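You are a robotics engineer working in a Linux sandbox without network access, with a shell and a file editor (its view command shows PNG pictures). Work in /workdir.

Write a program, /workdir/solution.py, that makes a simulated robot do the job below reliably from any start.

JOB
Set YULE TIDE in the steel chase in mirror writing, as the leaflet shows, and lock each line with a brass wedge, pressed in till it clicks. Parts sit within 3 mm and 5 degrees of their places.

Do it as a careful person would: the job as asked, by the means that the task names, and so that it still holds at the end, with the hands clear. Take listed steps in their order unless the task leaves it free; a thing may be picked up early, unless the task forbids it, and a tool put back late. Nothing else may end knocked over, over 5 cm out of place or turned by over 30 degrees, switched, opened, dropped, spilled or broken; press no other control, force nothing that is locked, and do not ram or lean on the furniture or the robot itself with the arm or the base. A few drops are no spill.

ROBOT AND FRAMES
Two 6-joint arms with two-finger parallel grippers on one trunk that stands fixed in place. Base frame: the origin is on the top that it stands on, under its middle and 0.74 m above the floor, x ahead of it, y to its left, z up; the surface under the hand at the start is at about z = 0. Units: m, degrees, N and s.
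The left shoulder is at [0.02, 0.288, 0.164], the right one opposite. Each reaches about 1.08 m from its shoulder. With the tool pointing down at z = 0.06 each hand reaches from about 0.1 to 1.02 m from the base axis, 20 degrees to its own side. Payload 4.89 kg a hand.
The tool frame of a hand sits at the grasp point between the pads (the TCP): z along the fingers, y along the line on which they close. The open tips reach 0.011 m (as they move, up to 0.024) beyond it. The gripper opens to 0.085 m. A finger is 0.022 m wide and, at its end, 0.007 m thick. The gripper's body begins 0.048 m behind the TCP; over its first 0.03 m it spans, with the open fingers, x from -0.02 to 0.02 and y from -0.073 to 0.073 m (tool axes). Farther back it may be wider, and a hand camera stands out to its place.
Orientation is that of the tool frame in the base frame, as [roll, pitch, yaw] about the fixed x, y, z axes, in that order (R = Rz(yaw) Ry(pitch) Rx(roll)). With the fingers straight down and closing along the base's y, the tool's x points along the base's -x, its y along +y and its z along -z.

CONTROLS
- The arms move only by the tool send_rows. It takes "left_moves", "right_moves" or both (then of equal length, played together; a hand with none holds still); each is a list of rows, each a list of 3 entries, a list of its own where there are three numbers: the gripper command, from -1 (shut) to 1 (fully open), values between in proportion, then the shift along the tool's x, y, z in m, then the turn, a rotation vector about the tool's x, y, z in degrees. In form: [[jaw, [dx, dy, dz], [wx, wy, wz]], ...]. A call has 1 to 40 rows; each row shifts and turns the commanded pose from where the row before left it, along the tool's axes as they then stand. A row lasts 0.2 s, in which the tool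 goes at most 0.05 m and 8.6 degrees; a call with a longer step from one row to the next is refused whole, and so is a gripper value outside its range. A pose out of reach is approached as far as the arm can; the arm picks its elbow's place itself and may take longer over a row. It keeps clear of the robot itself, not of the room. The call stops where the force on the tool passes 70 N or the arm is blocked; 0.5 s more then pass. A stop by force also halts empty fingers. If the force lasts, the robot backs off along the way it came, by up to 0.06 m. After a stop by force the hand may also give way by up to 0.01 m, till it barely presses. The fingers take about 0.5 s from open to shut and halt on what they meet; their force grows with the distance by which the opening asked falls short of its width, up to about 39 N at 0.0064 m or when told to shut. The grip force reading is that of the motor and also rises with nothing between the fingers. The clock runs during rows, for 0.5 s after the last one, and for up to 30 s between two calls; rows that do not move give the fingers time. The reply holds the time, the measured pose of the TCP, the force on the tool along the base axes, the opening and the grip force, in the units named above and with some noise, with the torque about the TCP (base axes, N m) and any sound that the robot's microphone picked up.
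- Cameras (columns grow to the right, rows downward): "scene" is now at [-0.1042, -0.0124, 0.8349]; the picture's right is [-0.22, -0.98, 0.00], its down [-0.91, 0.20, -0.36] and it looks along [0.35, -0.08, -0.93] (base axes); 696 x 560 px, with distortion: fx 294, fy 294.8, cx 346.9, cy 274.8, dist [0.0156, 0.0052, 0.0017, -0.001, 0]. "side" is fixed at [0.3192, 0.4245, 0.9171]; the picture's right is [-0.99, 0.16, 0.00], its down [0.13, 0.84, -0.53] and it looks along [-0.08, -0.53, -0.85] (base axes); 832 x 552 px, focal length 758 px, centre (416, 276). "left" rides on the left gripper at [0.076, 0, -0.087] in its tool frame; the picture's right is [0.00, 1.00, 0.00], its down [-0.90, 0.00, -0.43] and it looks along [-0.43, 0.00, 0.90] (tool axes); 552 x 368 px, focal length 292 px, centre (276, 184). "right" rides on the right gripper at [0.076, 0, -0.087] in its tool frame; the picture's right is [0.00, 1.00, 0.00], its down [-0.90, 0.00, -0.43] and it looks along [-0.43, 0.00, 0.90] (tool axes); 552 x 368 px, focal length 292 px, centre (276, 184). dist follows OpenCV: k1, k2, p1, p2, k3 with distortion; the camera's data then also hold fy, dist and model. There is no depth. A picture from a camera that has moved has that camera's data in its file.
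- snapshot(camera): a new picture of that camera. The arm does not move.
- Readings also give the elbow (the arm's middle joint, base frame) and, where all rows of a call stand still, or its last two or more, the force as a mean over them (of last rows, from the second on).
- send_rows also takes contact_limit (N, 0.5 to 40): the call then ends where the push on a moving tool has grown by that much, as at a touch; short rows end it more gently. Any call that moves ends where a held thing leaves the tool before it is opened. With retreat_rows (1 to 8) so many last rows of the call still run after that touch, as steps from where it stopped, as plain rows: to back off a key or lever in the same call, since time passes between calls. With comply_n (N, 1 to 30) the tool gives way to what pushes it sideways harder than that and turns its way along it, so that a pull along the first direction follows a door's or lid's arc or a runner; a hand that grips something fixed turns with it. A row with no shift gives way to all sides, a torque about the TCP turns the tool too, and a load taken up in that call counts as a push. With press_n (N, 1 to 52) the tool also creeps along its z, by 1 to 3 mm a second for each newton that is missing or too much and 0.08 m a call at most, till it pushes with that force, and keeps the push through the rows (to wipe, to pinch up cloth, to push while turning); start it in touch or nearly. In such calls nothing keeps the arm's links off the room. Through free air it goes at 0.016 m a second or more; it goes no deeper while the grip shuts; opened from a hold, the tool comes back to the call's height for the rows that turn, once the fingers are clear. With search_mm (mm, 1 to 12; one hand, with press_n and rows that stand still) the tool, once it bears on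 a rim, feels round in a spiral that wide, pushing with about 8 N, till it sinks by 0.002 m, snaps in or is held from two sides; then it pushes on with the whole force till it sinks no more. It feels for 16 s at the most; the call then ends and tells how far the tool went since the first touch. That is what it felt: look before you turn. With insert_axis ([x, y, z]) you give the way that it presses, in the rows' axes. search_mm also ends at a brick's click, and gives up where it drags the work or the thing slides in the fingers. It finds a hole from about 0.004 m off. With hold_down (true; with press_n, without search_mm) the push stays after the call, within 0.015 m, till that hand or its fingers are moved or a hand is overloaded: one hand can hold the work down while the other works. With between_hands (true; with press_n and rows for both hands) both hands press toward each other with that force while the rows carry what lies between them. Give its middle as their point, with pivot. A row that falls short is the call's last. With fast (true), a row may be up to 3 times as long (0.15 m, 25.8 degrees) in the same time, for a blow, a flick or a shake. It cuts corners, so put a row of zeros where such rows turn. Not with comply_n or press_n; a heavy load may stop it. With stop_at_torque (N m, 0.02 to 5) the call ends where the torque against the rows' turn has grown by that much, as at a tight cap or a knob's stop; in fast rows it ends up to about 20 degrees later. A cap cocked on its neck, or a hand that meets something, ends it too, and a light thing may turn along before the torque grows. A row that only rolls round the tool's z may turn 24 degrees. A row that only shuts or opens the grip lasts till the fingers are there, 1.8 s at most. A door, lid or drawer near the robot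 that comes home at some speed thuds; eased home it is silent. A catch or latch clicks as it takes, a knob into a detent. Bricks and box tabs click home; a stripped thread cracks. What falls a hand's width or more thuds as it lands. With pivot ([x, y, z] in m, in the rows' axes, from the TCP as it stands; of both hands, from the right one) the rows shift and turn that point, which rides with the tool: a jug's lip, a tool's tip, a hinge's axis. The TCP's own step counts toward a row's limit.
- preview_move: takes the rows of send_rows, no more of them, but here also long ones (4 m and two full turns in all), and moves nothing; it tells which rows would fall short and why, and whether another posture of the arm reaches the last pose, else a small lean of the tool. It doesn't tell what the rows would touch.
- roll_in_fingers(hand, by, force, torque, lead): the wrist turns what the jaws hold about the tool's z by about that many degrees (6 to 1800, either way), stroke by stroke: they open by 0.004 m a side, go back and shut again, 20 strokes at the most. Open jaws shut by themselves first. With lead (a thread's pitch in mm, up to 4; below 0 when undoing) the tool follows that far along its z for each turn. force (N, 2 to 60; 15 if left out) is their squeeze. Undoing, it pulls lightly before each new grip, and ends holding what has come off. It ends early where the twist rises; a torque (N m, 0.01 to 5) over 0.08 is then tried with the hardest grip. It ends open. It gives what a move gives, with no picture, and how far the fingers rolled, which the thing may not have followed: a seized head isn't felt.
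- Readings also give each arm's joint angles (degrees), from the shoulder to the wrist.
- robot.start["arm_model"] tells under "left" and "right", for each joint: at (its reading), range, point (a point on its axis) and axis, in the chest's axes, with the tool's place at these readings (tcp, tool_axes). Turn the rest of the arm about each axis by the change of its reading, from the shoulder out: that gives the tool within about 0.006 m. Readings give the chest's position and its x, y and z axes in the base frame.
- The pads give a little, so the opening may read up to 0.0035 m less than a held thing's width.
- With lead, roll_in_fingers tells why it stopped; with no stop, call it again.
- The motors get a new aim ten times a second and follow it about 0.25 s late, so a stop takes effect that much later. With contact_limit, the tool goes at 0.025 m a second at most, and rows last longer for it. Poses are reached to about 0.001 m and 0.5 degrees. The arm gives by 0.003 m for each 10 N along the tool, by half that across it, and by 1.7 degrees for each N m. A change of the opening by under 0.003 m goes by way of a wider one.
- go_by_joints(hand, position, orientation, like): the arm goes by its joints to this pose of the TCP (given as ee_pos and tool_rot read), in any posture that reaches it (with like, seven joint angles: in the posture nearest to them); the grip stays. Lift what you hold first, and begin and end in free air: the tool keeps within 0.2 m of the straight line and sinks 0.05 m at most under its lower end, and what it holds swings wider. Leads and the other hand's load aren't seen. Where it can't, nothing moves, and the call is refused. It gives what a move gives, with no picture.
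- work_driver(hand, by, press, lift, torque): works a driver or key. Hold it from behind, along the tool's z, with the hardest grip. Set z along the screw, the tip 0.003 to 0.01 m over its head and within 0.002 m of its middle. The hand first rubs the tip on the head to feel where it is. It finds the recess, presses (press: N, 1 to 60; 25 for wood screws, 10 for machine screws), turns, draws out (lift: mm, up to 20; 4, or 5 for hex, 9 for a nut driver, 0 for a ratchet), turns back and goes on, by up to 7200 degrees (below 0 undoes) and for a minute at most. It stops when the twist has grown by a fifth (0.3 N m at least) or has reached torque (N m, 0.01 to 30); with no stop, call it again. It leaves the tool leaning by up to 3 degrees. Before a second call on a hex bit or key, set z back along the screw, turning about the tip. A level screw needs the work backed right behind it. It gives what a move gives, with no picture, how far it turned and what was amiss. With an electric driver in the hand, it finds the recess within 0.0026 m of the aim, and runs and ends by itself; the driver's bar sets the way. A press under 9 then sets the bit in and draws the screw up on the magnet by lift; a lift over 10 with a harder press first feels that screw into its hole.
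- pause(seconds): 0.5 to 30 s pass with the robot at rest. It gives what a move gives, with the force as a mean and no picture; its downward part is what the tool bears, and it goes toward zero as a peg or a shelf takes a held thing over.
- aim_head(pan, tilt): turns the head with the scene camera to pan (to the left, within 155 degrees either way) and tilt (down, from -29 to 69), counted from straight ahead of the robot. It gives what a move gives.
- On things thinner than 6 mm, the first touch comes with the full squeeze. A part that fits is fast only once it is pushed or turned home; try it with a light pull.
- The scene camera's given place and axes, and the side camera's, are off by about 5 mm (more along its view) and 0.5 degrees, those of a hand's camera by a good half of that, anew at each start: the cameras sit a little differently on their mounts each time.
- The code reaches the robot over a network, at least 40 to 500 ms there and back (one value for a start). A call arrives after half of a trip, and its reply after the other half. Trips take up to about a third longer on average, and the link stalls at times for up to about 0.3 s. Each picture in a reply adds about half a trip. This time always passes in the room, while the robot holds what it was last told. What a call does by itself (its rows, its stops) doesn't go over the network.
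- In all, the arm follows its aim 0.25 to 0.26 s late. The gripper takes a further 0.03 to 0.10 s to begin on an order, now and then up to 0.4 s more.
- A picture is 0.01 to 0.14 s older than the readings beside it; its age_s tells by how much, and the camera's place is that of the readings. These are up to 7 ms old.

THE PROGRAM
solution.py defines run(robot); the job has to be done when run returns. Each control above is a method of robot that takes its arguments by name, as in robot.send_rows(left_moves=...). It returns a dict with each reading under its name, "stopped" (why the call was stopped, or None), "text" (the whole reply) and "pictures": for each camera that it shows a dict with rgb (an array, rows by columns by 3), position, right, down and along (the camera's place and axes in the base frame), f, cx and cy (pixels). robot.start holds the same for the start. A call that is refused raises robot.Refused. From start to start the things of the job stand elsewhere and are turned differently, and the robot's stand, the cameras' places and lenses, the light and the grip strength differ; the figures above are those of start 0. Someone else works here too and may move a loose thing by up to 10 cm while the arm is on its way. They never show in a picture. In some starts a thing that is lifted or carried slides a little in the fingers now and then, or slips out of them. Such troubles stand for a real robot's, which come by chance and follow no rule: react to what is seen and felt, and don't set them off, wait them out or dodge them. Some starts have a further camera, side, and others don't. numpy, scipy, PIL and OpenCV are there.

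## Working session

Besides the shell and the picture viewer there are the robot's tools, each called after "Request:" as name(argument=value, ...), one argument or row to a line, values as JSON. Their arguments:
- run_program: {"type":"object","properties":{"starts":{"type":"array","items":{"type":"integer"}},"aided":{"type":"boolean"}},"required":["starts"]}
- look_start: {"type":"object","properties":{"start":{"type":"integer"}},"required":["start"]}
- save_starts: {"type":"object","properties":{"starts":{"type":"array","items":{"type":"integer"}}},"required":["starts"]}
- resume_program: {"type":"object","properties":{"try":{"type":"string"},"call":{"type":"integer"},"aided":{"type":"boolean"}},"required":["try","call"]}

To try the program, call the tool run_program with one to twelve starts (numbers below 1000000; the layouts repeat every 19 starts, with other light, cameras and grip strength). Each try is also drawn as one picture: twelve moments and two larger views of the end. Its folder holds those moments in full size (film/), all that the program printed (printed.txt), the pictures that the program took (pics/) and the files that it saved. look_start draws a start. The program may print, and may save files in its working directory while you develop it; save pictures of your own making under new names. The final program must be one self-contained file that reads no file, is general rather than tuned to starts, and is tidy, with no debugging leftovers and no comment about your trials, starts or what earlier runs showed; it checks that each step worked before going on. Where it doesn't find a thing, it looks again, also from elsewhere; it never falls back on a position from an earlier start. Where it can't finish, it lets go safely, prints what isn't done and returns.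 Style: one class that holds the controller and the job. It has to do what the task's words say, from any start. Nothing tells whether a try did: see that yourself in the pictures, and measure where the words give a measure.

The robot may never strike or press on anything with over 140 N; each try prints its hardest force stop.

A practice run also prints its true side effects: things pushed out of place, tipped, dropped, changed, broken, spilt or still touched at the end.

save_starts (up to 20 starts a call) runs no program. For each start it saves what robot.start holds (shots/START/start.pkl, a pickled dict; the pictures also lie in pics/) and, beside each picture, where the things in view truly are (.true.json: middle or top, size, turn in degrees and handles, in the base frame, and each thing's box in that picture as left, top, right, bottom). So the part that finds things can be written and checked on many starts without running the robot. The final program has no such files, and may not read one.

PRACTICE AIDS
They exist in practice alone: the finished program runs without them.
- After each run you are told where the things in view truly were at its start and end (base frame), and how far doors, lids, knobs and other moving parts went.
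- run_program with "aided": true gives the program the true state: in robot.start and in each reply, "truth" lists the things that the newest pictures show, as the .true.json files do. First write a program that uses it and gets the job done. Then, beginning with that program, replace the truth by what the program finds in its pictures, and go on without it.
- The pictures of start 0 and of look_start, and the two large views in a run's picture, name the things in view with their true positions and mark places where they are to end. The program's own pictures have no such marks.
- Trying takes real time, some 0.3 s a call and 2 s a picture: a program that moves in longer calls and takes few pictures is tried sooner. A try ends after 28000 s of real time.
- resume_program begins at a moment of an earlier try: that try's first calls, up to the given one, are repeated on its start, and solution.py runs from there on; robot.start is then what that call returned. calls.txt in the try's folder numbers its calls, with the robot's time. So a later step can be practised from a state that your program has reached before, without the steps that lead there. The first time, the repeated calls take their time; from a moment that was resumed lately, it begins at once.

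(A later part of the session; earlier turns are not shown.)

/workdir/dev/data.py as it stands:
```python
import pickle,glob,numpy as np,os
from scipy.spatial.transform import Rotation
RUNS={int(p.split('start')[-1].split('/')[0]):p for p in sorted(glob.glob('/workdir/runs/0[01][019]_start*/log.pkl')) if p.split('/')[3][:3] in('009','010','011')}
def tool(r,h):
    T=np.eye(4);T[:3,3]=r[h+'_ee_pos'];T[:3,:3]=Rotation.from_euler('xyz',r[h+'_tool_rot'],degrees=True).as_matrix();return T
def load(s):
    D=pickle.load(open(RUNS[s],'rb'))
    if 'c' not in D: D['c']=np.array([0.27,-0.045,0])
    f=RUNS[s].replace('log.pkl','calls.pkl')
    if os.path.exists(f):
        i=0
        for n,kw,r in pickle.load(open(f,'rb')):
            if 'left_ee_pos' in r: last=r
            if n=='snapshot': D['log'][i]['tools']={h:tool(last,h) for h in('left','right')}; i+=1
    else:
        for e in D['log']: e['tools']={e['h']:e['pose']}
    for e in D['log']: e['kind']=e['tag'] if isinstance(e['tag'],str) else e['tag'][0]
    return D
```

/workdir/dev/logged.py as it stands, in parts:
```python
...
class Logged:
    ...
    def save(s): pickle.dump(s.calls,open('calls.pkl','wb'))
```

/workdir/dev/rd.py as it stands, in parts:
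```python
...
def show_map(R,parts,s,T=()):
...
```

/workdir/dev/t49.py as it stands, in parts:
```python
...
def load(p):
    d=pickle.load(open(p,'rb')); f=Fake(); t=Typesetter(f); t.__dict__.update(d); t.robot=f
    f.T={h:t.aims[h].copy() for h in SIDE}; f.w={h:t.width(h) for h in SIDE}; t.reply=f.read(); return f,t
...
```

Request:
run_program(
  starts=[142,143,144,145,146,147,148,149,150,151,153,155],
  aided=true,
)

```text
start 142: the program ran to its end; ended at 1266 s after 792 calls; force stops 0; side effects: none; picture: runs/023_start142/film.png
truly, at the start (base frame, m): letter y block middle [0.434, -0.028, 0.021], turned 16.0 degrees; letter u block middle [0.41, -0.14, 0.021], turned -134.0 degrees; letter l block middle [0.153, -0.016, 0.018], turned -110.0 degrees; letter e block middle [0.415, -0.195, 0.021], turned -95.0 degrees; letter t block middle [0.142, -0.174, 0.012], turned -21.0 degrees; letter i block middle [0.151, 0.213, 0.012], turned 13.0 degrees; letter d block middle [0.432, 0.12, 0.021], turned 85.0 degrees; letter e block middle [0.167, 0.122, 0.021], turned -167.0 degrees; brass wedge middle [0.159, -0.267, 0.017], turned -60.0 degrees; brass wedge middle [0.309, -0.352, 0.008], turned 90.0 degrees; type leaflet middle [0.578, -0.033, 0.133], turned -90.0 degrees; letter v block middle [0.4, -0.275, 0.021], turned -85.0 degrees; blue t-shirt middle [0.409, -0.46, 0.038]; letter f block middle [0.32, -0.195, 0.021], turned -87.0 degrees; grey shirt tray middle [0.405, -0.466, 0.025], turned -90.0 degrees; type project board middle [0.315, -0.045, 0.005], turned -90.0 degrees
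truly, at the end (base frame, m): letter y block middle [0.304, -0.095, 0.024], turned -90.0 degrees; letter u block middle [0.304, -0.063, 0.024], turned -90.0 degrees; letter l block middle [0.304, -0.036, 0.024], turned -90.0 degrees; letter e block middle [0.304, -0.009, 0.024], turned -90.0 degrees; letter t block middle [0.236, -0.091, 0.024], turned -90.0 degrees; letter i block middle [0.236, -0.069, 0.024], turned -90.0 degrees; letter d block middle [0.236, -0.046, 0.024], turned -90.0 degrees; letter e block middle [0.236, -0.015, 0.024], turned -90.0 degrees; brass wedge middle [0.304, 0.013, 0.022], turned -90.0 degrees; brass wedge middle [0.236, 0.008, 0.022], turned 90.0 degrees; red t-shirt middle [0.4, 0.379, 0.039]; blue t-shirt middle [0.409, -0.46, 0.038]; white shirt tray middle [0.405, 0.375, 0.025], turned -90.0 degrees; grey shirt tray middle [0.405, -0.466, 0.025], turned -90.0 degrees; letter v block middle [0.4, -0.275, 0.021], turned -85.0 degrees; letter f block middle [0.32, -0.195, 0.021], turned -87.0 degrees
Both lines are set and locked.
calls 792 clock 1266.1 real 1894 cpu 149

start 143: the program ran to its end; ended at 1017 s after 654 calls; force stops 0; side effects: none; picture: runs/023_start143/film.png
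truly, at the start (base frame, m): letter y block middle [0.202, 0.142, 0.017], turned -34.0 degrees; letter u block middle [0.237, -0.254, 0.021], turned 111.0 degrees; letter l block middle [0.453, 0.15, 0.021], turned 19.0 degrees; letter e block middle [0.314, -0.2, 0.021], turned 163.0 degrees; letter t block middle [0.184, -0.019, 0.012], turned 50.0 degrees; letter i block middle [0.445, 0.254, 0.021], turned 156.0 degrees; letter d block middle [0.334, 0.256, 0.021], turned 177.0 degrees; letter e block middle [0.365, 0.193, 0.021], turned 92.0 degrees; brass wedge middle [0.488, -0.015, 0.019], turned -160.0 degrees; brass wedge middle [0.16, -0.304, 0.01], turned 89.0 degrees; type leaflet middle [0.625, 0.005, 0.133], turned -90.0 degrees; red t-shirt middle [0.45, 0.429, 0.039]; letter v block middle [0.45, -0.225, 0.021], turned -85.0 degrees; letter f block middle [0.37, -0.145, 0.021], turned -87.0 degrees; white shirt tray middle [0.455, 0.425, 0.025], turned -90.0 degrees; type project board middle [0.365, 0.005, 0.005], turned -90.0 degrees
truly, at the end (base frame, m): letter y block middle [0.355, -0.045, 0.024], turned -90.0 degrees; letter u block middle [0.354, -0.013, 0.024], turned -90.0 degrees; letter l block middle [0.354, 0.014, 0.024], turned -90.0 degrees; letter e block middle [0.287, 0.036, 0.024], turned -90.0 degrees; letter t block middle [0.286, -0.041, 0.024], turned -90.0 degrees; letter i block middle [0.287, -0.02, 0.024], turned -90.0 degrees; letter d block middle [0.287, 0.004, 0.024], turned -90.0 degrees; letter e block middle [0.355, 0.04, 0.024], turned -90.0 degrees; brass wedge middle [0.286, 0.057, 0.022], turned 90.0 degrees; brass wedge middle [0.354, 0.062, 0.022], turned 90.0 degrees; blue t-shirt middle [0.459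, -0.41, 0.038]; red t-shirt middle [0.45, 0.429, 0.039]; grey shirt tray middle [0.455, -0.415, 0.025], turned -90.0 degrees; white shirt tray middle [0.455, 0.425, 0.025], turned -90.0 degrees; letter v block middle [0.45, -0.225, 0.021], turned -85.0 degrees; letter p block middle [0.28, 0.155, 0.021], turned -96.0 degrees
Both lines are set and locked.
calls 654 clock 1016.6 real 1540 cpu 70

start 144: the program ran to its end; ended at 891 s after 646 calls; force stops 0; side effects: none; picture: runs/023_start144/film.png
truly, at the start (base frame, m): letter y block middle [0.394, 0.053, 0.021], turned 22.0 degrees; letter u block middle [0.197, -0.36, 0.017], turned -141.0 degrees; letter l block middle [0.373, 0.2, 0.021], turned 162.0 degrees; letter e block middle [0.135, -0.136, 0.012], turned -114.0 degrees; letter t block middle [0.421, -0.041, 0.021], turned 148.0 degrees; letter i block middle [0.453, 0.23, 0.021], turned 34.0 degrees; letter d block middle [0.32, 0.078, 0.021], turned -108.0 degrees; letter e block middle [0.238, 0.246, 0.021], turned 120.0 degrees; brass wedge middle [0.249, -0.206, 0.019], turned 21.0 degrees; brass wedge middle [0.129, -0.263, 0.01], turned -137.0 degrees; type leaflet middle [0.575, -0.045, 0.133], turned -90.0 degrees; red t-shirt middle [0.4, 0.379, 0.039]; white shirt tray middle [0.405, 0.375, 0.025], turned -90.0 degrees; letter v block middle [0.4, -0.275, 0.021], turned -85.0 degrees; letter f block middle [0.32, -0.195, 0.021], turned -87.0 degrees; blue t-shirt middle [0.409, -0.46, 0.038]
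truly, at the end (base frame, m): letter y block middle [0.304, -0.095, 0.024], turned -90.0 degrees; letter u block middle [0.304, -0.063, 0.024], turned -90.0 degrees; letter l block middle [0.304, -0.036, 0.024], turned -90.0 degrees; letter e block middle [0.237, -0.015, 0.024], turned -90.0 degrees; letter t block middle [0.236, -0.091, 0.024], turned -90.0 degrees; letter i block middle [0.237, -0.069, 0.024], turned -90.0 degrees; letter d block middle [0.236, -0.046, 0.024], turned -90.0 degrees; letter e block middle [0.304, -0.01, 0.024], turned -90.0 degrees; brass wedge middle [0.236, 0.007, 0.022], turned 90.0 degrees; brass wedge middle [0.304, 0.012, 0.022], turned -90.0 degrees; red t-shirt middle [0.4, 0.379, 0.039]; blue t-shirt middle [0.409, -0.46, 0.038]; white shirt tray middle [0.405, 0.375, 0.025], turned -90.0 degrees; grey shirt tray middle [0.405, -0.465, 0.025], turned -90.0 degrees; letter v block middle [0.4, -0.275, 0.021], turned -85.0 degrees; letter f block middle [0.32, -0.195, 0.021], turned -87.0 degrees
Both lines are set and locked.
calls 646 clock 890.9 real 1433 cpu 75

start 145: the program ran to its end; ended at 1128 s after 812 calls; force stops 0; side effects: none; picture: runs/023_start145/film.png
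truly, at the start (base frame, m): letter y block middle [0.437, 0.086, 0.021], turned 77.0 degrees; letter u block middle [0.306, -0.268, 0.021], turned 118.0 degrees; letter l block middle [0.178, 0.276, 0.021], turned -37.0 degrees; letter e block middle [0.372, -0.281, 0.021], turned -92.0 degrees; letter t block middle [0.112, -0.085, 0.012], turned -69.0 degrees; letter i block middle [0.14, 0.049, 0.012], turned -43.0 degrees; letter d block middle [0.451, 0.282, 0.021], turned -139.0 degrees; letter e block middle [0.375, 0.279, 0.021], turned -168.0 degrees; brass wedge middle [0.33, 0.129, 0.019], turned 116.0 degrees; brass wedge middle [0.432, -0.076, 0.019], turned -94.0 degrees; type leaflet middle [0.575, 0.005, 0.133], turned -90.0 degrees; red t-shirt middle [0.4, 0.429, 0.039]; white shirt tray middle [0.405, 0.425, 0.025], turned -90.0 degrees; letter v block middle [0.4, -0.225, 0.021], turned -85.0 degrees; letter f block middle [0.32, -0.145, 0.021], turned -87.0 degrees; type project board middle [0.315, 0.005, 0.005], turned -90.0 degrees
truly, at the end (base frame, m): letter y block middle [0.304, -0.045, 0.024], turned -90.0 degrees; letter u block middle [0.304, -0.013, 0.024], turned -90.0 degrees; letter l block middle [0.304, 0.014, 0.024], turned -90.0 degrees; letter e block middle [0.304, 0.04, 0.024], turned -90.0 degrees; letter t block middle [0.236, -0.041, 0.024], turned -90.0 degrees; letter i block middle [0.236, -0.02, 0.024], turned 90.0 degrees; letter d block middle [0.236, 0.004, 0.024], turned -90.0 degrees; letter e block middle [0.236, 0.035, 0.024], turned -90.0 degrees; brass wedge middle [0.304, 0.062, 0.022], turned -90.0 degrees; brass wedge middle [0.236, 0.057, 0.022], turned 90.0 degrees; red t-shirt middle [0.4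, 0.429, 0.039]; blue t-shirt middle [0.409, -0.41, 0.038]; white shirt tray middle [0.405, 0.425, 0.025], turned -90.0 degrees; grey shirt tray middle [0.405, -0.415, 0.025], turned -90.0 degrees; letter v block middle [0.4, -0.225, 0.021], turned -85.0 degrees; letter f block middle [0.32, -0.145, 0.021], turned -87.0 degrees
Both lines are set and locked.
calls 812 clock 1127.7 real 1746 cpu 112

start 146: the program ran to its end; ended at 1039 s after 703 calls; force stops 0; side effects: none; picture: runs/023_start146/film.png
truly, at the start (base frame, m): letter y block middle [0.276, 0.237, 0.012], turned 98.0 degrees; letter u block middle [0.463, -0.274, 0.021], turned 88.0 degrees; letter l block middle [0.429, -0.105, 0.021], turned 32.0 degrees; letter e block middle [0.445, -0.185, 0.021], turned 45.0 degrees; letter t block middle [0.207, -0.226, 0.018], turned 172.0 degrees; letter i block middle [0.483, 0.108, 0.021], turned 74.0 degrees; letter d block middle [0.179, -0.007, 0.012], turned -14.0 degrees; letter e block middle [0.456, -0.01, 0.021], turned 173.0 degrees; brass wedge middle [0.195, -0.161, 0.008], turned -173.0 degrees; brass wedge middle [0.282, -0.222, 0.019], turned -85.0 degrees; letter v block middle [0.45, -0.325, 0.021], turned -85.0 degrees; blue t-shirt middle [0.459, -0.509, 0.038]; type leaflet middle [0.625, -0.095, 0.133], turned -90.0 degrees; letter f block middle [0.37, -0.245, 0.021], turned -87.0 degrees; grey shirt tray middle [0.455, -0.515, 0.025], turned -90.0 degrees; red t-shirt middle [0.45, 0.329, 0.039]
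truly, at the end (base frame, m): letter y block middle [0.354, -0.145, 0.024], turned -90.0 degrees; letter u block middle [0.354, -0.113, 0.024], turned -90.0 degrees; letter l block middle [0.354, -0.086, 0.024], turned -90.0 degrees; letter e block middle [0.354, -0.06, 0.024], turned -90.0 degrees; letter t block middle [0.286, -0.141, 0.024], turned -90.0 degrees; letter i block middle [0.286, -0.12, 0.024], turned -90.0 degrees; letter d block middle [0.286, -0.096, 0.024], turned -90.0 degrees; letter e block middle [0.286, -0.065, 0.024], turned -90.0 degrees; brass wedge middle [0.354, -0.037, 0.022], turned -90.0 degrees; brass wedge middle [0.286, -0.043, 0.022], turned 90.0 degrees; red t-shirt middle [0.45, 0.329, 0.039]; blue t-shirt middle [0.459, -0.509, 0.038]; white shirt tray middle [0.455, 0.325, 0.025], turned -90.0 degrees; grey shirt tray middle [0.455, -0.515, 0.025], turned -90.0 degrees; letter v block middle [0.45, -0.325, 0.021], turned -85.0 degrees; letter f block middle [0.37, -0.245, 0.021], turned -87.0 degrees
Both lines are set and locked.
calls 703 clock 1038.8 real 1574 cpu 99

start 147: the program ran to its end; ended at 1381 s after 797 calls; force stops 0; side effects: none; picture: runs/023_start147/film.png
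truly, at the start (base frame, m): letter y block middle [0.349, 0.172, 0.021], turned 20.0 degrees; letter u block middle [0.152, -0.204, 0.012], turned -132.0 degrees; letter l block middle [0.41, 0.145, 0.021], turned -126.0 degrees; letter e block middle [0.467, -0.088, 0.021], turned 108.0 degrees; letter t block middle [0.479, 0.094, 0.021], turned 110.0 degrees; letter i block middle [0.343, 0.291, 0.021], turned 171.0 degrees; letter d block middle [0.274, 0.267, 0.021], turned 179.0 degrees; letter e block middle [0.22, 0.148, 0.021], turned 99.0 degrees; brass wedge middle [0.247, -0.233, 0.019], turned -53.0 degrees; brass wedge middle [0.223, -0.14, 0.019], turned -19.0 degrees; type leaflet middle [0.625, 0.005, 0.133], turned -90.0 degrees; letter v block middle [0.45, -0.225, 0.021], turned -85.0 degrees; letter f block middle [0.37, -0.145, 0.021], turned -87.0 degrees; red t-shirt middle [0.45, 0.429, 0.039]; blue t-shirt middle [0.459, -0.41, 0.038]; type project board middle [0.365, 0.005, 0.005], turned -90.0 degrees
truly, at the end (base frame, m): letter y block middle [0.354, -0.045, 0.024], turned -90.0 degrees; letter u block middle [0.354, -0.013, 0.024], turned -90.0 degrees; letter l block middle [0.354, 0.014, 0.024], turned -90.0 degrees; letter e block middle [0.354, 0.04, 0.024], turned -90.0 degrees; letter t block middle [0.286, -0.041, 0.024], turned -90.0 degrees; letter i block middle [0.286, -0.019, 0.024], turned -90.0 degrees; letter d block middle [0.286, 0.004, 0.024], turned -90.0 degrees; letter e block middle [0.286, 0.035, 0.024], turned -90.0 degrees; brass wedge middle [0.286, 0.058, 0.022], turned 90.0 degrees; brass wedge middle [0.354, 0.063, 0.022], turned -90.0 degrees; red t-shirt middle [0.45, 0.429, 0.039]; blue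 t-shirt middle [0.459, -0.41, 0.038]; white shirt tray middle [0.455, 0.425, 0.025], turned -90.0 degrees; grey shirt tray middle [0.455, -0.415, 0.025], turned -90.0 degrees; letter v block middle [0.45, -0.225, 0.021], turned -85.0 degrees; letter f block middle [0.37, -0.145, 0.021], turned -87.0 degrees
Both lines are set and locked.
calls 797 clock 1380.5 real 1986 cpu 106

start 148: the program ran to its end; ended at 1120 s after 740 calls; force stops 0; side effects: none; picture: runs/023_start148/film.png
truly, at the start (base frame, m): letter y block middle [0.24, 0.277, 0.021], turned -171.0 degrees; letter u block middle [0.437, -0.06, 0.021], turned -92.0 degrees; letter l block middle [0.489, 0.281, 0.021], turned 71.0 degrees; letter e block middle [0.355, -0.212, 0.021], turned 135.0 degrees; letter t block middle [0.276, -0.231, 0.021], turned 2.0 degrees; letter i block middle [0.369, 0.228, 0.021], turned -62.0 degrees; letter d block middle [0.202, 0.002, 0.017], turned 179.0 degrees; letter e block middle [0.24, 0.219, 0.021], turned 73.0 degrees; brass wedge middle [0.247, -0.288, 0.019], turned 91.0 degrees; brass wedge middle [0.431, 0.004, 0.019], turned 144.0 degrees; letter v block middle [0.45, -0.225, 0.021], turned -85.0 degrees; type leaflet middle [0.625, 0.005, 0.133], turned -90.0 degrees; letter f block middle [0.37, -0.145, 0.021], turned -87.0 degrees; blue t-shirt middle [0.459, -0.41, 0.038]; red t-shirt middle [0.45, 0.429, 0.039]; grey shirt tray middle [0.455, -0.415, 0.025], turned -90.0 degrees
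truly, at the end (base frame, m): letter y block middle [0.354, -0.045, 0.024], turned -90.0 degrees; letter u block middle [0.354, -0.013, 0.024], turned -90.0 degrees; letter l block middle [0.354, 0.014, 0.024], turned -90.0 degrees; letter e block middle [0.354, 0.04, 0.024], turned -90.0 degrees; letter t block middle [0.286, -0.041, 0.024], turned -90.0 degrees; letter i block middle [0.286, -0.02, 0.024], turned -90.0 degrees; letter d block middle [0.286, 0.004, 0.024], turned -90.0 degrees; letter e block middle [0.286, 0.035, 0.024], turned -90.0 degrees; brass wedge middle [0.354, 0.062, 0.022], turned 90.0 degrees; brass wedge middle [0.286, 0.057, 0.022], turned -90.0 degrees; red t-shirt middle [0.45, 0.429, 0.039]; blue t-shirt middle [0.459, -0.41, 0.038]; white shirt tray middle [0.455, 0.425, 0.025], turned -90.0 degrees; grey shirt tray middle [0.455, -0.415, 0.025], turned -90.0 degrees; letter v block middle [0.45, -0.225, 0.021], turned -85.0 degrees; letter f block middle [0.37, -0.145, 0.021], turned -87.0 degrees
Both lines are set and locked.
calls 740 clock 1120.2 real 1720 cpu 98

start 149: the program ran to its end; ended at 1423 s after 899 calls; force stops 0; side effects: none; picture: runs/023_start149/film.png
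truly, at the start (base frame, m): letter y block middle [0.335, 0.251, 0.021], turned -114.0 degrees; letter u block middle [0.289, -0.274, 0.021], turned -95.0 degrees; letter l block middle [0.166, 0.258, 0.021], turned -174.0 degrees; letter e block middle [0.277, -0.206, 0.021], turned 95.0 degrees; letter t block middle [0.088, 0.017, 0.012], turned -29.0 degrees; letter i block middle [0.414, 0.057, 0.021], turned 73.0 degrees; letter d block middle [0.232, 0.317, 0.017], turned 49.0 degrees; letter e block middle [0.136, 0.117, 0.012], turned -9.0 degrees; brass wedge middle [0.142, -0.076, 0.01], turned 17.0 degrees; brass wedge middle [0.146, -0.136, 0.008], turned 3.0 degrees; red t-shirt middle [0.4, 0.429, 0.039]; white shirt tray middle [0.405, 0.425, 0.025], turned -90.0 degrees; type leaflet middle [0.58, -0.019, 0.133], turned -90.0 degrees; type project board middle [0.315, 0.005, 0.005], turned -90.0 degrees; steel type chase middle [0.27, 0.005, 0.016], turned -90.0 degrees; letter p block middle [0.23, 0.155, 0.021], turned -96.0 degrees
truly, at the end (base frame, m): letter y block middle [0.304, -0.044, 0.024], turned -90.0 degrees; letter u block middle [0.304, -0.013, 0.024], turned -90.0 degrees; letter l block middle [0.304, 0.015, 0.024], turned -90.0 degrees; letter e block middle [0.304, 0.04, 0.024], turned -90.0 degrees; letter t block middle [0.236, -0.041, 0.024], turned -90.0 degrees; letter i block middle [0.236, -0.019, 0.024], turned -90.0 degrees; letter d block middle [0.236, 0.004, 0.024], turned -90.0 degrees; letter e block middle [0.236, 0.035, 0.024], turned -90.0 degrees; brass wedge middle [0.236, 0.058, 0.022], turned -90.0 degrees; brass wedge middle [0.304, 0.063, 0.022], turned 90.0 degrees; red t-shirt middle [0.4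, 0.429, 0.039]; blue t-shirt middle [0.409, -0.41, 0.038]; grey shirt tray middle [0.405, -0.415, 0.025], turned -90.0 degrees; white shirt tray middle [0.405, 0.425, 0.025], turned -90.0 degrees; letter v block middle [0.4, -0.225, 0.021], turned -85.0 degrees; letter f block middle [0.32, -0.145, 0.021], turned -87.0 degrees
Setback: the fingers missed the E.
Both lines are set and locked.
calls 899 clock 1422.4 real 2134 cpu 123

start 150: the program ran to its end; ended at 1388 s after 851 calls; force stops 0; side effects: none; picture: runs/023_start150/film.png
truly, at the start (base frame, m): letter y block middle [0.115, 0.159, 0.012], turned -25.0 degrees; letter u block middle [0.198, -0.304, 0.021], turned 68.0 degrees; letter l block middle [0.078, 0.071, 0.012], turned -137.0 degrees; letter e block middle [0.335, -0.328, 0.021], turned 141.0 degrees; letter t block middle [0.431, 0.04, 0.021], turned 62.0 degrees; letter i block middle [0.287, 0.215, 0.021], turned 57.0 degrees; letter d block middle [0.385, -0.033, 0.021], turned 158.0 degrees; letter e block middle [0.387, 0.17, 0.021], turned 131.0 degrees; brass wedge middle [0.448, -0.134, 0.019], turned 163.0 degrees; brass wedge middle [0.237, -0.192, 0.019], turned 13.0 degrees; type leaflet middle [0.575, -0.045, 0.133], turned -90.0 degrees; red t-shirt middle [0.4, 0.379, 0.039]; white shirt tray middle [0.405, 0.375, 0.025], turned -90.0 degrees; letter v block middle [0.4, -0.275, 0.021], turned -85.0 degrees; letter f block middle [0.32, -0.195, 0.021], turned -87.0 degrees; type project board middle [0.315, -0.045, 0.005], turned -90.0 degrees
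truly, at the end (base frame, m): letter y block middle [0.304, -0.095, 0.024], turned -90.0 degrees; letter u block middle [0.304, -0.063, 0.024], turned -90.0 degrees; letter l block middle [0.304, -0.036, 0.024], turned -90.0 degrees; letter e block middle [0.236, -0.015, 0.024], turned -90.0 degrees; letter t block middle [0.236, -0.091, 0.024], turned -90.0 degrees; letter i block middle [0.236, -0.07, 0.024], turned 90.0 degrees; letter d block middle [0.236, -0.046, 0.024], turned -90.0 degrees; letter e block middle [0.304, -0.01, 0.024], turned -90.0 degrees; brass wedge middle [0.304, 0.012, 0.022], turned -90.0 degrees; brass wedge middle [0.236, 0.007, 0.022], turned 90.0 degrees; red t-shirt middle [0.4, 0.379, 0.039]; blue t-shirt middle [0.409, -0.46, 0.038]; white shirt tray middle [0.405, 0.375, 0.025], turned -90.0 degrees; grey shirt tray middle [0.405, -0.465, 0.025], turned -90.0 degrees; letter v block middle [0.4, -0.275, 0.021], turned -85.0 degrees; letter f block middle [0.32, -0.195, 0.021], turned -87.0 degrees
Setback: the fingers missed the L.
Both lines are set and locked.
calls 851 clock 1388.0 real 1974 cpu 124

start 151: the program ran to its end; ended at 1654 s after 1021 calls; force stops 0; side effects: none; picture: runs/023_start151/film.png
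truly, at the start (base frame, m): letter y block middle [0.434, -0.072, 0.021], turned 117.0 degrees; letter u block middle [0.094, -0.284, 0.012], turned 12.0 degrees; letter l block middle [0.135, 0.121, 0.012], turned -118.0 degrees; letter e block middle [0.403, -0.181, 0.021], turned 176.0 degrees; letter t block middle [0.211, -0.398, 0.018], turned -66.0 degrees; letter i block middle [0.255, 0.121, 0.021], turned -59.0 degrees; letter d block middle [0.309, 0.033, 0.021], turned 176.0 degrees; letter e block middle [0.414, 0.175, 0.021], turned -141.0 degrees; brass wedge middle [0.21, -0.296, 0.019], turned 27.0 degrees; brass wedge middle [0.131, -0.105, 0.01], turned -89.0 degrees; type leaflet middle [0.575, -0.095, 0.133], turned -90.0 degrees; type project board middle [0.315, -0.095, 0.005], turned -90.0 degrees; steel type chase middle [0.27, -0.095, 0.016], turned -90.0 degrees; blue t-shirt middle [0.409, -0.509, 0.038]; letter p block middle [0.23, 0.055, 0.021], turned -96.0 degrees; grey shirt tray middle [0.405, -0.515, 0.025], turned -90.0 degrees
truly, at the end (base frame, m): letter y block middle [0.305, -0.145, 0.024], turned -90.0 degrees; letter u block middle [0.304, -0.113, 0.024], turned -90.0 degrees; letter l block middle [0.304, -0.086, 0.024], turned -90.0 degrees; letter e block middle [0.236, -0.065, 0.024], turned -90.0 degrees; letter t block middle [0.236, -0.141, 0.024], turned -90.0 degrees; letter i block middle [0.236, -0.12, 0.024], turned 90.0 degrees; letter d block middle [0.236, -0.096, 0.024], turned -90.0 degrees; letter e block middle [0.304, -0.06, 0.024], turned -90.0 degrees; brass wedge middle [0.236, -0.043, 0.022], turned 90.0 degrees; brass wedge middle [0.304, -0.038, 0.022], turned -90.0 degrees; red t-shirt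 middle [0.4, 0.329, 0.039]; blue t-shirt middle [0.409, -0.509, 0.038]; white shirt tray middle [0.405, 0.325, 0.025], turned -90.0 degrees; grey shirt tray middle [0.405, -0.515, 0.025], turned -90.0 degrees; letter v block middle [0.4, -0.325, 0.021], turned -85.0 degrees; letter f block middle [0.32, -0.245, 0.021], turned -87.0 degrees
Setback: there is no way to take the T.
Both lines are set and locked.
calls 1021 clock 1653.5 real 2434 cpu 221

start 153: the program ran to its end; ended at 954 s after 628 calls; force stops 0; side effects: none; picture: runs/023_start153/film.png
truly, at the start (base frame, m): letter y block middle [0.443, 0.052, 0.021], turned 94.0 degrees; letter u block middle [0.127, -0.086, 0.012], turned -178.0 degrees; letter l block middle [0.225, 0.346, 0.021], turned 142.0 degrees; letter e block middle [0.29, -0.022, 0.021], turned 1.0 degrees; letter t block middle [0.152, 0.007, 0.012], turned 41.0 degrees; letter i block middle [0.328, 0.215, 0.021], turned -91.0 degrees; letter d block middle [0.184, 0.192, 0.012], turned 112.0 degrees; letter e block middle [0.464, 0.145, 0.021], turned -115.0 degrees; brass wedge middle [0.282, -0.131, 0.019], turned 91.0 degrees; brass wedge middle [0.2, 0.078, 0.015], turned -120.0 degrees; type leaflet middle [0.625, 0.105, 0.133], turned -90.0 degrees; letter f block middle [0.37, -0.045, 0.021], turned -87.0 degrees; letter v block middle [0.45, -0.125, 0.021], turned -85.0 degrees; red t-shirt middle [0.45, 0.529, 0.039]; type project board middle [0.365, 0.105, 0.005], turned -90.0 degrees; steel type chase middle [0.32, 0.105, 0.016], turned -90.0 degrees
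truly, at the end (base frame, m): letter y block middle [0.354, 0.055, 0.024], turned -90.0 degrees; letter u block middle [0.354, 0.087, 0.024], turned -90.0 degrees; letter l block middle [0.354, 0.114, 0.024], turned -90.0 degrees; letter e block middle [0.286, 0.135, 0.024], turned -90.0 degrees; letter t block middle [0.286, 0.059, 0.024], turned -90.0 degrees; letter i block middle [0.286, 0.08, 0.024], turned -90.0 degrees; letter d block middle [0.286, 0.104, 0.024], turned -90.0 degrees; letter e block middle [0.354, 0.14, 0.024], turned -90.0 degrees; brass wedge middle [0.286, 0.157, 0.022], turned 90.0 degrees; brass wedge middle [0.354, 0.162, 0.022], turned 90.0 degrees; blue t-shirt middle [0.459, -0.31, 0.038]; red t-shirt middle [0.45, 0.529, 0.039]; grey shirt tray middle [0.455, -0.315, 0.025], turned -90.0 degrees; white shirt tray middle [0.455, 0.525, 0.025], turned -90.0 degrees; letter p block middle [0.28, 0.255, 0.021], turned -96.0 degrees; letter v block middle [0.45, -0.125, 0.021], turned -85.0 degrees
Both lines are set and locked.
calls 628 clock 953.8 real 1419 cpu 70

start 155: the program ran to its end; ended at 972 s after 694 calls; force stops 0; side effects: none; picture: runs/023_start155/film.png
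truly, at the start (base frame, m): letter y block middle [0.206, 0.263, 0.018], turned 178.0 degrees; letter u block middle [0.467, -0.088, 0.021], turned 47.0 degrees; letter l block middle [0.294, 0.293, 0.021], turned -52.0 degrees; letter e block middle [0.482, 0.012, 0.021], turned 52.0 degrees; letter t block middle [0.183, -0.11, 0.012], turned 179.0 degrees; letter i block middle [0.202, 0.138, 0.017], turned -132.0 degrees; letter d block middle [0.411, 0.201, 0.021], turned -112.0 degrees; letter e block middle [0.559, 0.265, 0.012], turned -10.0 degrees; brass wedge middle [0.21, 0.02, 0.017], turned 94.0 degrees; brass wedge middle [0.269, -0.271, 0.019], turned -37.0 degrees; red t-shirt middle [0.45, 0.429, 0.039]; type leaflet middle [0.625, 0.005, 0.133], turned -90.0 degrees; white shirt tray middle [0.455, 0.425, 0.025], turned -90.0 degrees; type project board middle [0.365, 0.005, 0.005], turned -90.0 degrees; letter f block middle [0.37, -0.145, 0.021], turned -87.0 degrees; letter v block middle [0.45, -0.225, 0.021], turned -85.0 degrees
truly, at the end (base frame, m): letter y block middle [0.354, -0.045, 0.024], turned -90.0 degrees; letter u block middle [0.354, -0.013, 0.024], turned -90.0 degrees; letter l block middle [0.354, 0.014, 0.024], turned -90.0 degrees; letter e block middle [0.354, 0.04, 0.024], turned -90.0 degrees; letter t block middle [0.286, -0.041, 0.024], turned -90.0 degrees; letter i block middle [0.286, -0.019, 0.024], turned 90.0 degrees; letter d block middle [0.286, 0.004, 0.024], turned -90.0 degrees; letter e block middle [0.286, 0.035, 0.024], turned -90.0 degrees; brass wedge middle [0.354, 0.063, 0.022], turned -90.0 degrees; brass wedge middle [0.286, 0.058, 0.022], turned 90.0 degrees; red t-shirt middle [0.45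, 0.429, 0.039]; blue t-shirt middle [0.459, -0.41, 0.038]; white shirt tray middle [0.455, 0.425, 0.025], turned -90.0 degrees; letter v block middle [0.45, -0.225, 0.021], turned -85.0 degrees; grey shirt tray middle [0.455, -0.415, 0.025], turned -90.0 degrees; letter f block middle [0.37, -0.145, 0.021], turned -87.0 degrees
Both lines are set and locked.
calls 694 clock 972.0 real 1547 cpu 98
```

```bash
cd /workdir/dev; grep -h "text:\|stopped:" ../runs/02[123]_*/trace.txt | awk '{$1="";print}' | cut -c1-110 | sed 's/row [0-9]*/row N/' | sort | uniq -c | sort -rn; grep -B22 -A22 "SETBACK" ../runs/023_start151/trace.txt | cut -c1-210; grep -c SURVEY ../runs/023_*/trace.txt
```

```text
     72  text: heard: snap
     15  stopped: stopped in row N (left hand): it sank and bears again, or is held from two sides; the commanded pose
      8  stopped: stopped in row N (right hand): it sank and bears again, or is held from two sides; the commanded pos
      5  stopped: stopped in row N (left hand): the held thing left the tool; the commanded pose is now the measured o
      4  stopped: stopped in row N (right hand): the held thing left the tool; the commanded pose is now the measured
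[545]     follow_chase chase q1.04 d [ 0.2 -0.3  0. ] [0.  0.  0.1] 
[550]      feel False [-8.  -0.6  9.3] [-0. -0. -0.] [0.0, -0.7, 1.0] 
[551]      press True [-7.9  0.1  4.7] [ 0.2 -0.  -0. ] [2.5, 0.3, 0.8] 
[553]      feel False [-7.4  0.4  0.1] [-0.  -0.  -0.1] [-0.6, 0.9, 1.1] 
[555]      feel False [0.4 0.2 2.4] [ 0.   0.1 -0. ] [0.7, 2.3, -0.3] 
[564]     follow_chase chase q1.00 d [-0.3  0.5  0. ] [ 0.   0.  -0.1] 
[573]   identify 2 wedge t0 q0.89 sure [ 0.132 -0.106  0.01 ] {} | true wedge t0 err [ 1.2 -0.5 -0.5] dyaw 0.3
[573]   way wedge right c0.5 SET lean0 ax1 sp14
[578]     pick_up wedge q0.80 d [ 0.6 -0.5  0. ] [0.  0.  0.9] 
[585] INSERT wedge right clock 982
[589]     follow_chase chase q1.01 d [0.7 0.5 0. ] [ 0.  0. -0.] 
[597]      feel False [-0.6 -0.1  4.2] [-0.   0.1  0.1] [-0.5, 0.3, -1.3] 
[606] text: heard: snap
[607]      press True [-5.  -0.  33.4]  [-3.5, -3.0, 13.9] 
[620]   identify 2 T t21 q0.87 sure [ 0.212 -0.4    0.017] {} | true T t21 err [-0.1 -0.9 -1.3] dyaw 0.4
[626]     look from [ 0.11 -0.44  0.15] -> [ 0.19 -0.44  0.19]
[626]   identify 3 T t20 q0.87 sure [ 0.212 -0.4    0.017] {} | true T t21 err [-0.1 -0.6 -0.8] dyaw 0.1
[626]   way T right c20.8 shift lean22 ax0 sp8
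[628] preview: right hand would fall short: row 4 (row 4: the arm would meet the robot's body; short by 0.034 m and 0.0 degrees; no clear posture reaches the last po
[629] preview: right hand would fall short: row 6 (row 6: the arm would meet the robot's body; short by 0.034 m and 0.0 degrees; no clear posture reaches the last po
[630] preview: right hand would fall short: row 6 (row 6: the arm would meet the robot's body; short by 0.034 m and 0.0 degrees; no clear posture reaches the last po
[631] preview: right hand would fall short: row 17 (row 17: the arm would meet the robot's body; short by 0.045 m and 0.0 degrees; no clear posture reaches the last 
[631] SETBACK there is no way to take the T
[738] SURVEY 3 cpu 25 chase [ 0.27   -0.0959] -89.89 D(308,32 t0 q0.80) V(400,-326 t0 q0.83) E(403,-182 t0 q0.78) P(229,54 t0 q0.76) F(320,-246 t0 q0.77) T(212,-400 t20 q0.76) I(254,120 t0 q0.72) wedge(211,-297
[750]   identify 2 T t21 q0.88 sure [ 0.212 -0.399  0.017] {} | true T t21 err [ 0.4 -0.3 -0.9] dyaw 0.5
[756]     look from [ 0.11 -0.44  0.15] -> [ 0.19 -0.44  0.19]
[756]   identify 3 T t21 q0.90 sure [ 0.212 -0.399  0.017] {} | true T t21 err [ 0.3 -0.2 -0.9] dyaw 0.2
[756]   way T right c12.6 shift lean28 ax0 sp14
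[761]     pick_up T q0.93 d [-0.1  0.  -0.1] [ 0.1 -0.  -0.2] 
[774] LAID T [ 0.288 -0.348  0.02 ] t0 lean30
[783]   identify 2 T t0 q0.97 sure [ 0.289 -0.35   0.02 ] {} | true T t0 err [ 0.7 -0.9 -0.5] dyaw 0.5
[783]   way T left c4.6 SET lean0 ax1 sp14
[790]     pick_up T q0.96 d [-0.1 -0.9  0. ] [0.  0.  0.3] 
[797] INSERT T left clock 1321
[798] preview: left hand would fall short: row 4 (row 4: the arm would meet the other arm; short by 0.003 m and 0.0 degrees; another posture of the arm reaches the l
[804]     follow_chase chase q0.91 d [ 1.2 -0.8  0. ] [0.  0.  0.5] 
[813]      feel False [-7.8  0.2 -0.1] [ 0.1 -0.1 -0.2] [-2.1, 0.4, -0.9] 
[815]      feel False [0.1 0.7 2.1] [ 0.   0.1 -0. ] [0.4, 0.1, -0.2] 
[822]     follow_chase chase q1.04 d [ 0.4 -0.8  0. ] [0.  0.  0.3] 
[831]   identify 2 I t0 q0.89 sure [0.255 0.12  0.02 ] {} | true I t0 err [-0.5 -0.8 -0.5] dyaw 0.1
[831]   way I right c1.4 SET lean0 ax1 sp14
[839]     pick_up I q0.74 d [0.2 1.2 0. ] [ 0.  0. -0.] 
[846] INSERT I right clock 1392
[850]     follow_chase chase q1.16 d [ 0.3 -0.1  0. ] [0. 0. 0.] 
[859]      feel False [-7.8 -0.1  3. ] [ 0.   0.3 -0.1] [-1.5, -0.3, 0.9] 
../runs/023_start142/trace.txt:1
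../runs/023_start143/trace.txt:1
../runs/023_start144/trace.txt:1
../runs/023_start145/trace.txt:2
../runs/023_start146/trace.txt:1
../runs/023_start147/trace.txt:2
../runs/023_start148/trace.txt:2
../runs/023_start149/trace.txt:2
../runs/023_start150/trace.txt:2
../runs/023_start151/trace.txt:3
../runs/023_start153/trace.txt:1
../runs/023_start155/trace.txt:1
```

```bash
cd /workdir/dev; cat > t57.py <<'E'
from rd import *
from PIL import Image
ims=[]
for p in sys.argv[1:]:
    R,parts,chase=pickle.load(open('../runs/'+p,'rb'))[:3]; print(p,R.low,R.high)
    im=show_map(R,parts,p); ims.append(im[60:520])
while len(ims)%2: ims.append(0*ims[0])
Image.fromarray(np.vstack([np.hstack(ims[i:i+2]) for i in range(0,len(ims),2)])).save('../tmp/m3.png')
E
python t57.py 023_start151/room{1,2,3}.pkl 023_start153/room1.pkl 023_start155/room1.pkl 023_start146/room1.pkl; for r in 1 2 3; do python t29.py ../runs/023_start151/room$r.pkl 212 -400; done
```

```text
023_start151/room1.pkl [-1.   -0.74] [0.653 0.52 ]
023_start151/room2.pkl [-1.   -0.74] [0.653 0.52 ]
023_start151/room3.pkl [-1.   -0.74] [0.653 0.52 ]
023_start153/room1.pkl [-1.    -0.545] [0.704 0.698]
023_start155/room1.pkl [-1.   -0.52] [0.704 0.599]
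023_start146/room1.pkl [-1.   -0.74] [0.707 0.52 ]
T [ 0.2123 -0.3993  0.0194] 20.93760435240698 parks [array([0.42, 0.33, 0.31]), array([ 0.42, -0.45,  0.31])] [-1.   -0.74] [0.653 0.52 ]
axis 0 left n 1732 gap ok 889 arm ok 0 both 0 best gap 0.0021 m -0.034 z [-0.46  0.13 -0.88] x [ 0.8   0.48 -0.35] slack 0.000
axis 0 left n 1732 gap ok 889 arm ok 0 both 0 best gap -0.0063 m -0.023 z [-0.59  0.05 -0.81] x [ 0.71  0.5  -0.49] slack 0.010
axis 0 right n 1732 gap ok 889 arm ok 625 both 38 best gap 0.0054 m 0.012 z [-0.46  0.13 -0.88] x [-0.8  -0.48  0.35] slack 0.040
axis 0 right n 1732 gap ok 889 arm ok 625 both 38 best gap 0.0054 m 0.012 z [-0.46  0.13 -0.88] x [-0.8  -0.48  0.35] slack 0.040
axis 1 left n 1734 gap ok 1006 arm ok 0 both 0 best gap 0.0117 m -0.015 z [ 0.07  0.2  -0.98] x [ 0.37 -0.91 -0.16] slack -0.015
axis 1 left n 1734 gap ok 1006 arm ok 0 both 0 best gap 0.0117 m -0.014 z [ 0.07  0.2  -0.98] x [-0.37  0.91  0.16] slack 0.006
axis 1 right n 1734 gap ok 1006 arm ok 0 both 0 best gap -0.0079 m -0.030 z [-0.24  0.83 -0.5 ] x [-0.29  0.43  0.85] slack 0.060
axis 1 right n 1734 gap ok 1006 arm ok 0 both 0 best gap -0.0079 m -0.030 z [-0.24  0.83 -0.5 ] x [-0.29  0.43  0.85] slack 0.060
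[('right', False, 12.8), ('right', False, 13.0), ('right', False, 13.3), ('right', False, 13.3), ('right', False, 13.8), ('right', False, 14.0), ('right', False, 14.2), ('right', False, 14.3)]
False True 22
False True 23
False True 23
T [ 0.2123 -0.3996  0.0183] 21.25423624844479 parks [array([0.42, 0.33, 0.31]), array([ 0.42, -0.45,  0.31])] [-1.   -0.74] [0.653 0.52 ]
axis 0 left n 1732 gap ok 695 arm ok 0 both 0 best gap -0.0099 m -0.035 z [-0.45  0.14 -0.88] x [ 0.81  0.49 -0.34] slack -0.000
axis 0 left n 1732 gap ok 695 arm ok 0 both 0 best gap -0.0085 m -0.026 z [-0.58  0.05 -0.81] x [ 0.71  0.5  -0.48] slack 0.008
axis 0 right n 1732 gap ok 695 arm ok 619 both 0 best gap 0.0006 m -0.005 z [-0.3   0.22 -0.93] x [-0.87 -0.46  0.18] slack 0.019
axis 0 right n 1732 gap ok 695 arm ok 619 both 0 best gap 0.0006 m -0.005 z [-0.3   0.22 -0.93] x [-0.87 -0.46  0.18] slack 0.019
axis 1 left n 1734 gap ok 910 arm ok 0 both 0 best gap 0.0102 m -0.015 z [ 0.08  0.21 -0.98] x [ 0.38 -0.91 -0.16] slack -0.014
axis 1 left n 1734 gap ok 910 arm ok 0 both 0 best gap 0.0102 m -0.015 z [ 0.08  0.21 -0.98] x [-0.38  0.91  0.16] slack 0.005
axis 1 right n 1734 gap ok 910 arm ok 0 both 0 best gap -0.0096 m -0.032 z [-0.18  0.74 -0.64] x [-0.34  0.57  0.75] slack 0.043
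axis 1 right n 1734 gap ok 910 arm ok 0 both 0 best gap -0.0096 m -0.032 z [-0.18  0.74 -0.64] x [-0.34  0.57  0.75] slack 0.043
[]
T [ 0.2122 -0.3997  0.019 ] 20.332853591243946 parks [array([0.42, 0.33, 0.31]), array([ 0.42, -0.45,  0.31])] [-1.   -0.74] [0.653 0.52 ]
axis 0 left n 1732 gap ok 891 arm ok 0 both 0 best gap 0.0023 m -0.031 z [-0.45  0.13 -0.88] x [ 0.81  0.48 -0.35] slack 0.003
axis 0 left n 1732 gap ok 891 arm ok 0 both 0 best gap -0.0037 m -0.021 z [-0.59  0.04 -0.81] x [ 0.72  0.49 -0.49] slack 0.011
axis 0 right n 1732 gap ok 891 arm ok 620 both 38 best gap 0.0058 m 0.011 z [-0.45  0.13 -0.88] x [-0.81 -0.48  0.35] slack 0.038
axis 0 right n 1732 gap ok 891 arm ok 620 both 38 best gap 0.0058 m 0.011 z [-0.45  0.13 -0.88] x [-0.81 -0.48  0.35] slack 0.038
axis 1 left n 1734 gap ok 960 arm ok 0 both 0 best gap 0.0115 m -0.015 z [ 0.08  0.19 -0.98] x [ 0.37 -0.92 -0.15] slack -0.015
axis 1 left n 1734 gap ok 960 arm ok 0 both 0 best gap 0.0115 m -0.015 z [ 0.08  0.19 -0.98] x [-0.37  0.92  0.15] slack 0.009
axis 1 right n 1734 gap ok 960 arm ok 0 both 0 best gap -0.0073 m -0.027 z [-0.23  0.83 -0.51] x [-0.3   0.44  0.85] slack 0.065
axis 1 right n 1734 gap ok 960 arm ok 0 both 0 best gap -0.0073 m -0.027 z [-0.23  0.83 -0.51] x [-0.3   0.44  0.85] slack 0.065
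[('right', False, 12.9), ('right', False, 12.9), ('right', False, 13.1), ('right', False, 13.3), ('right', False, 13.7), ('right', False, 13.9), ('right', False, 14.1), ('right', False, 14.1)]
False True 22
False True 22
False True 23
```

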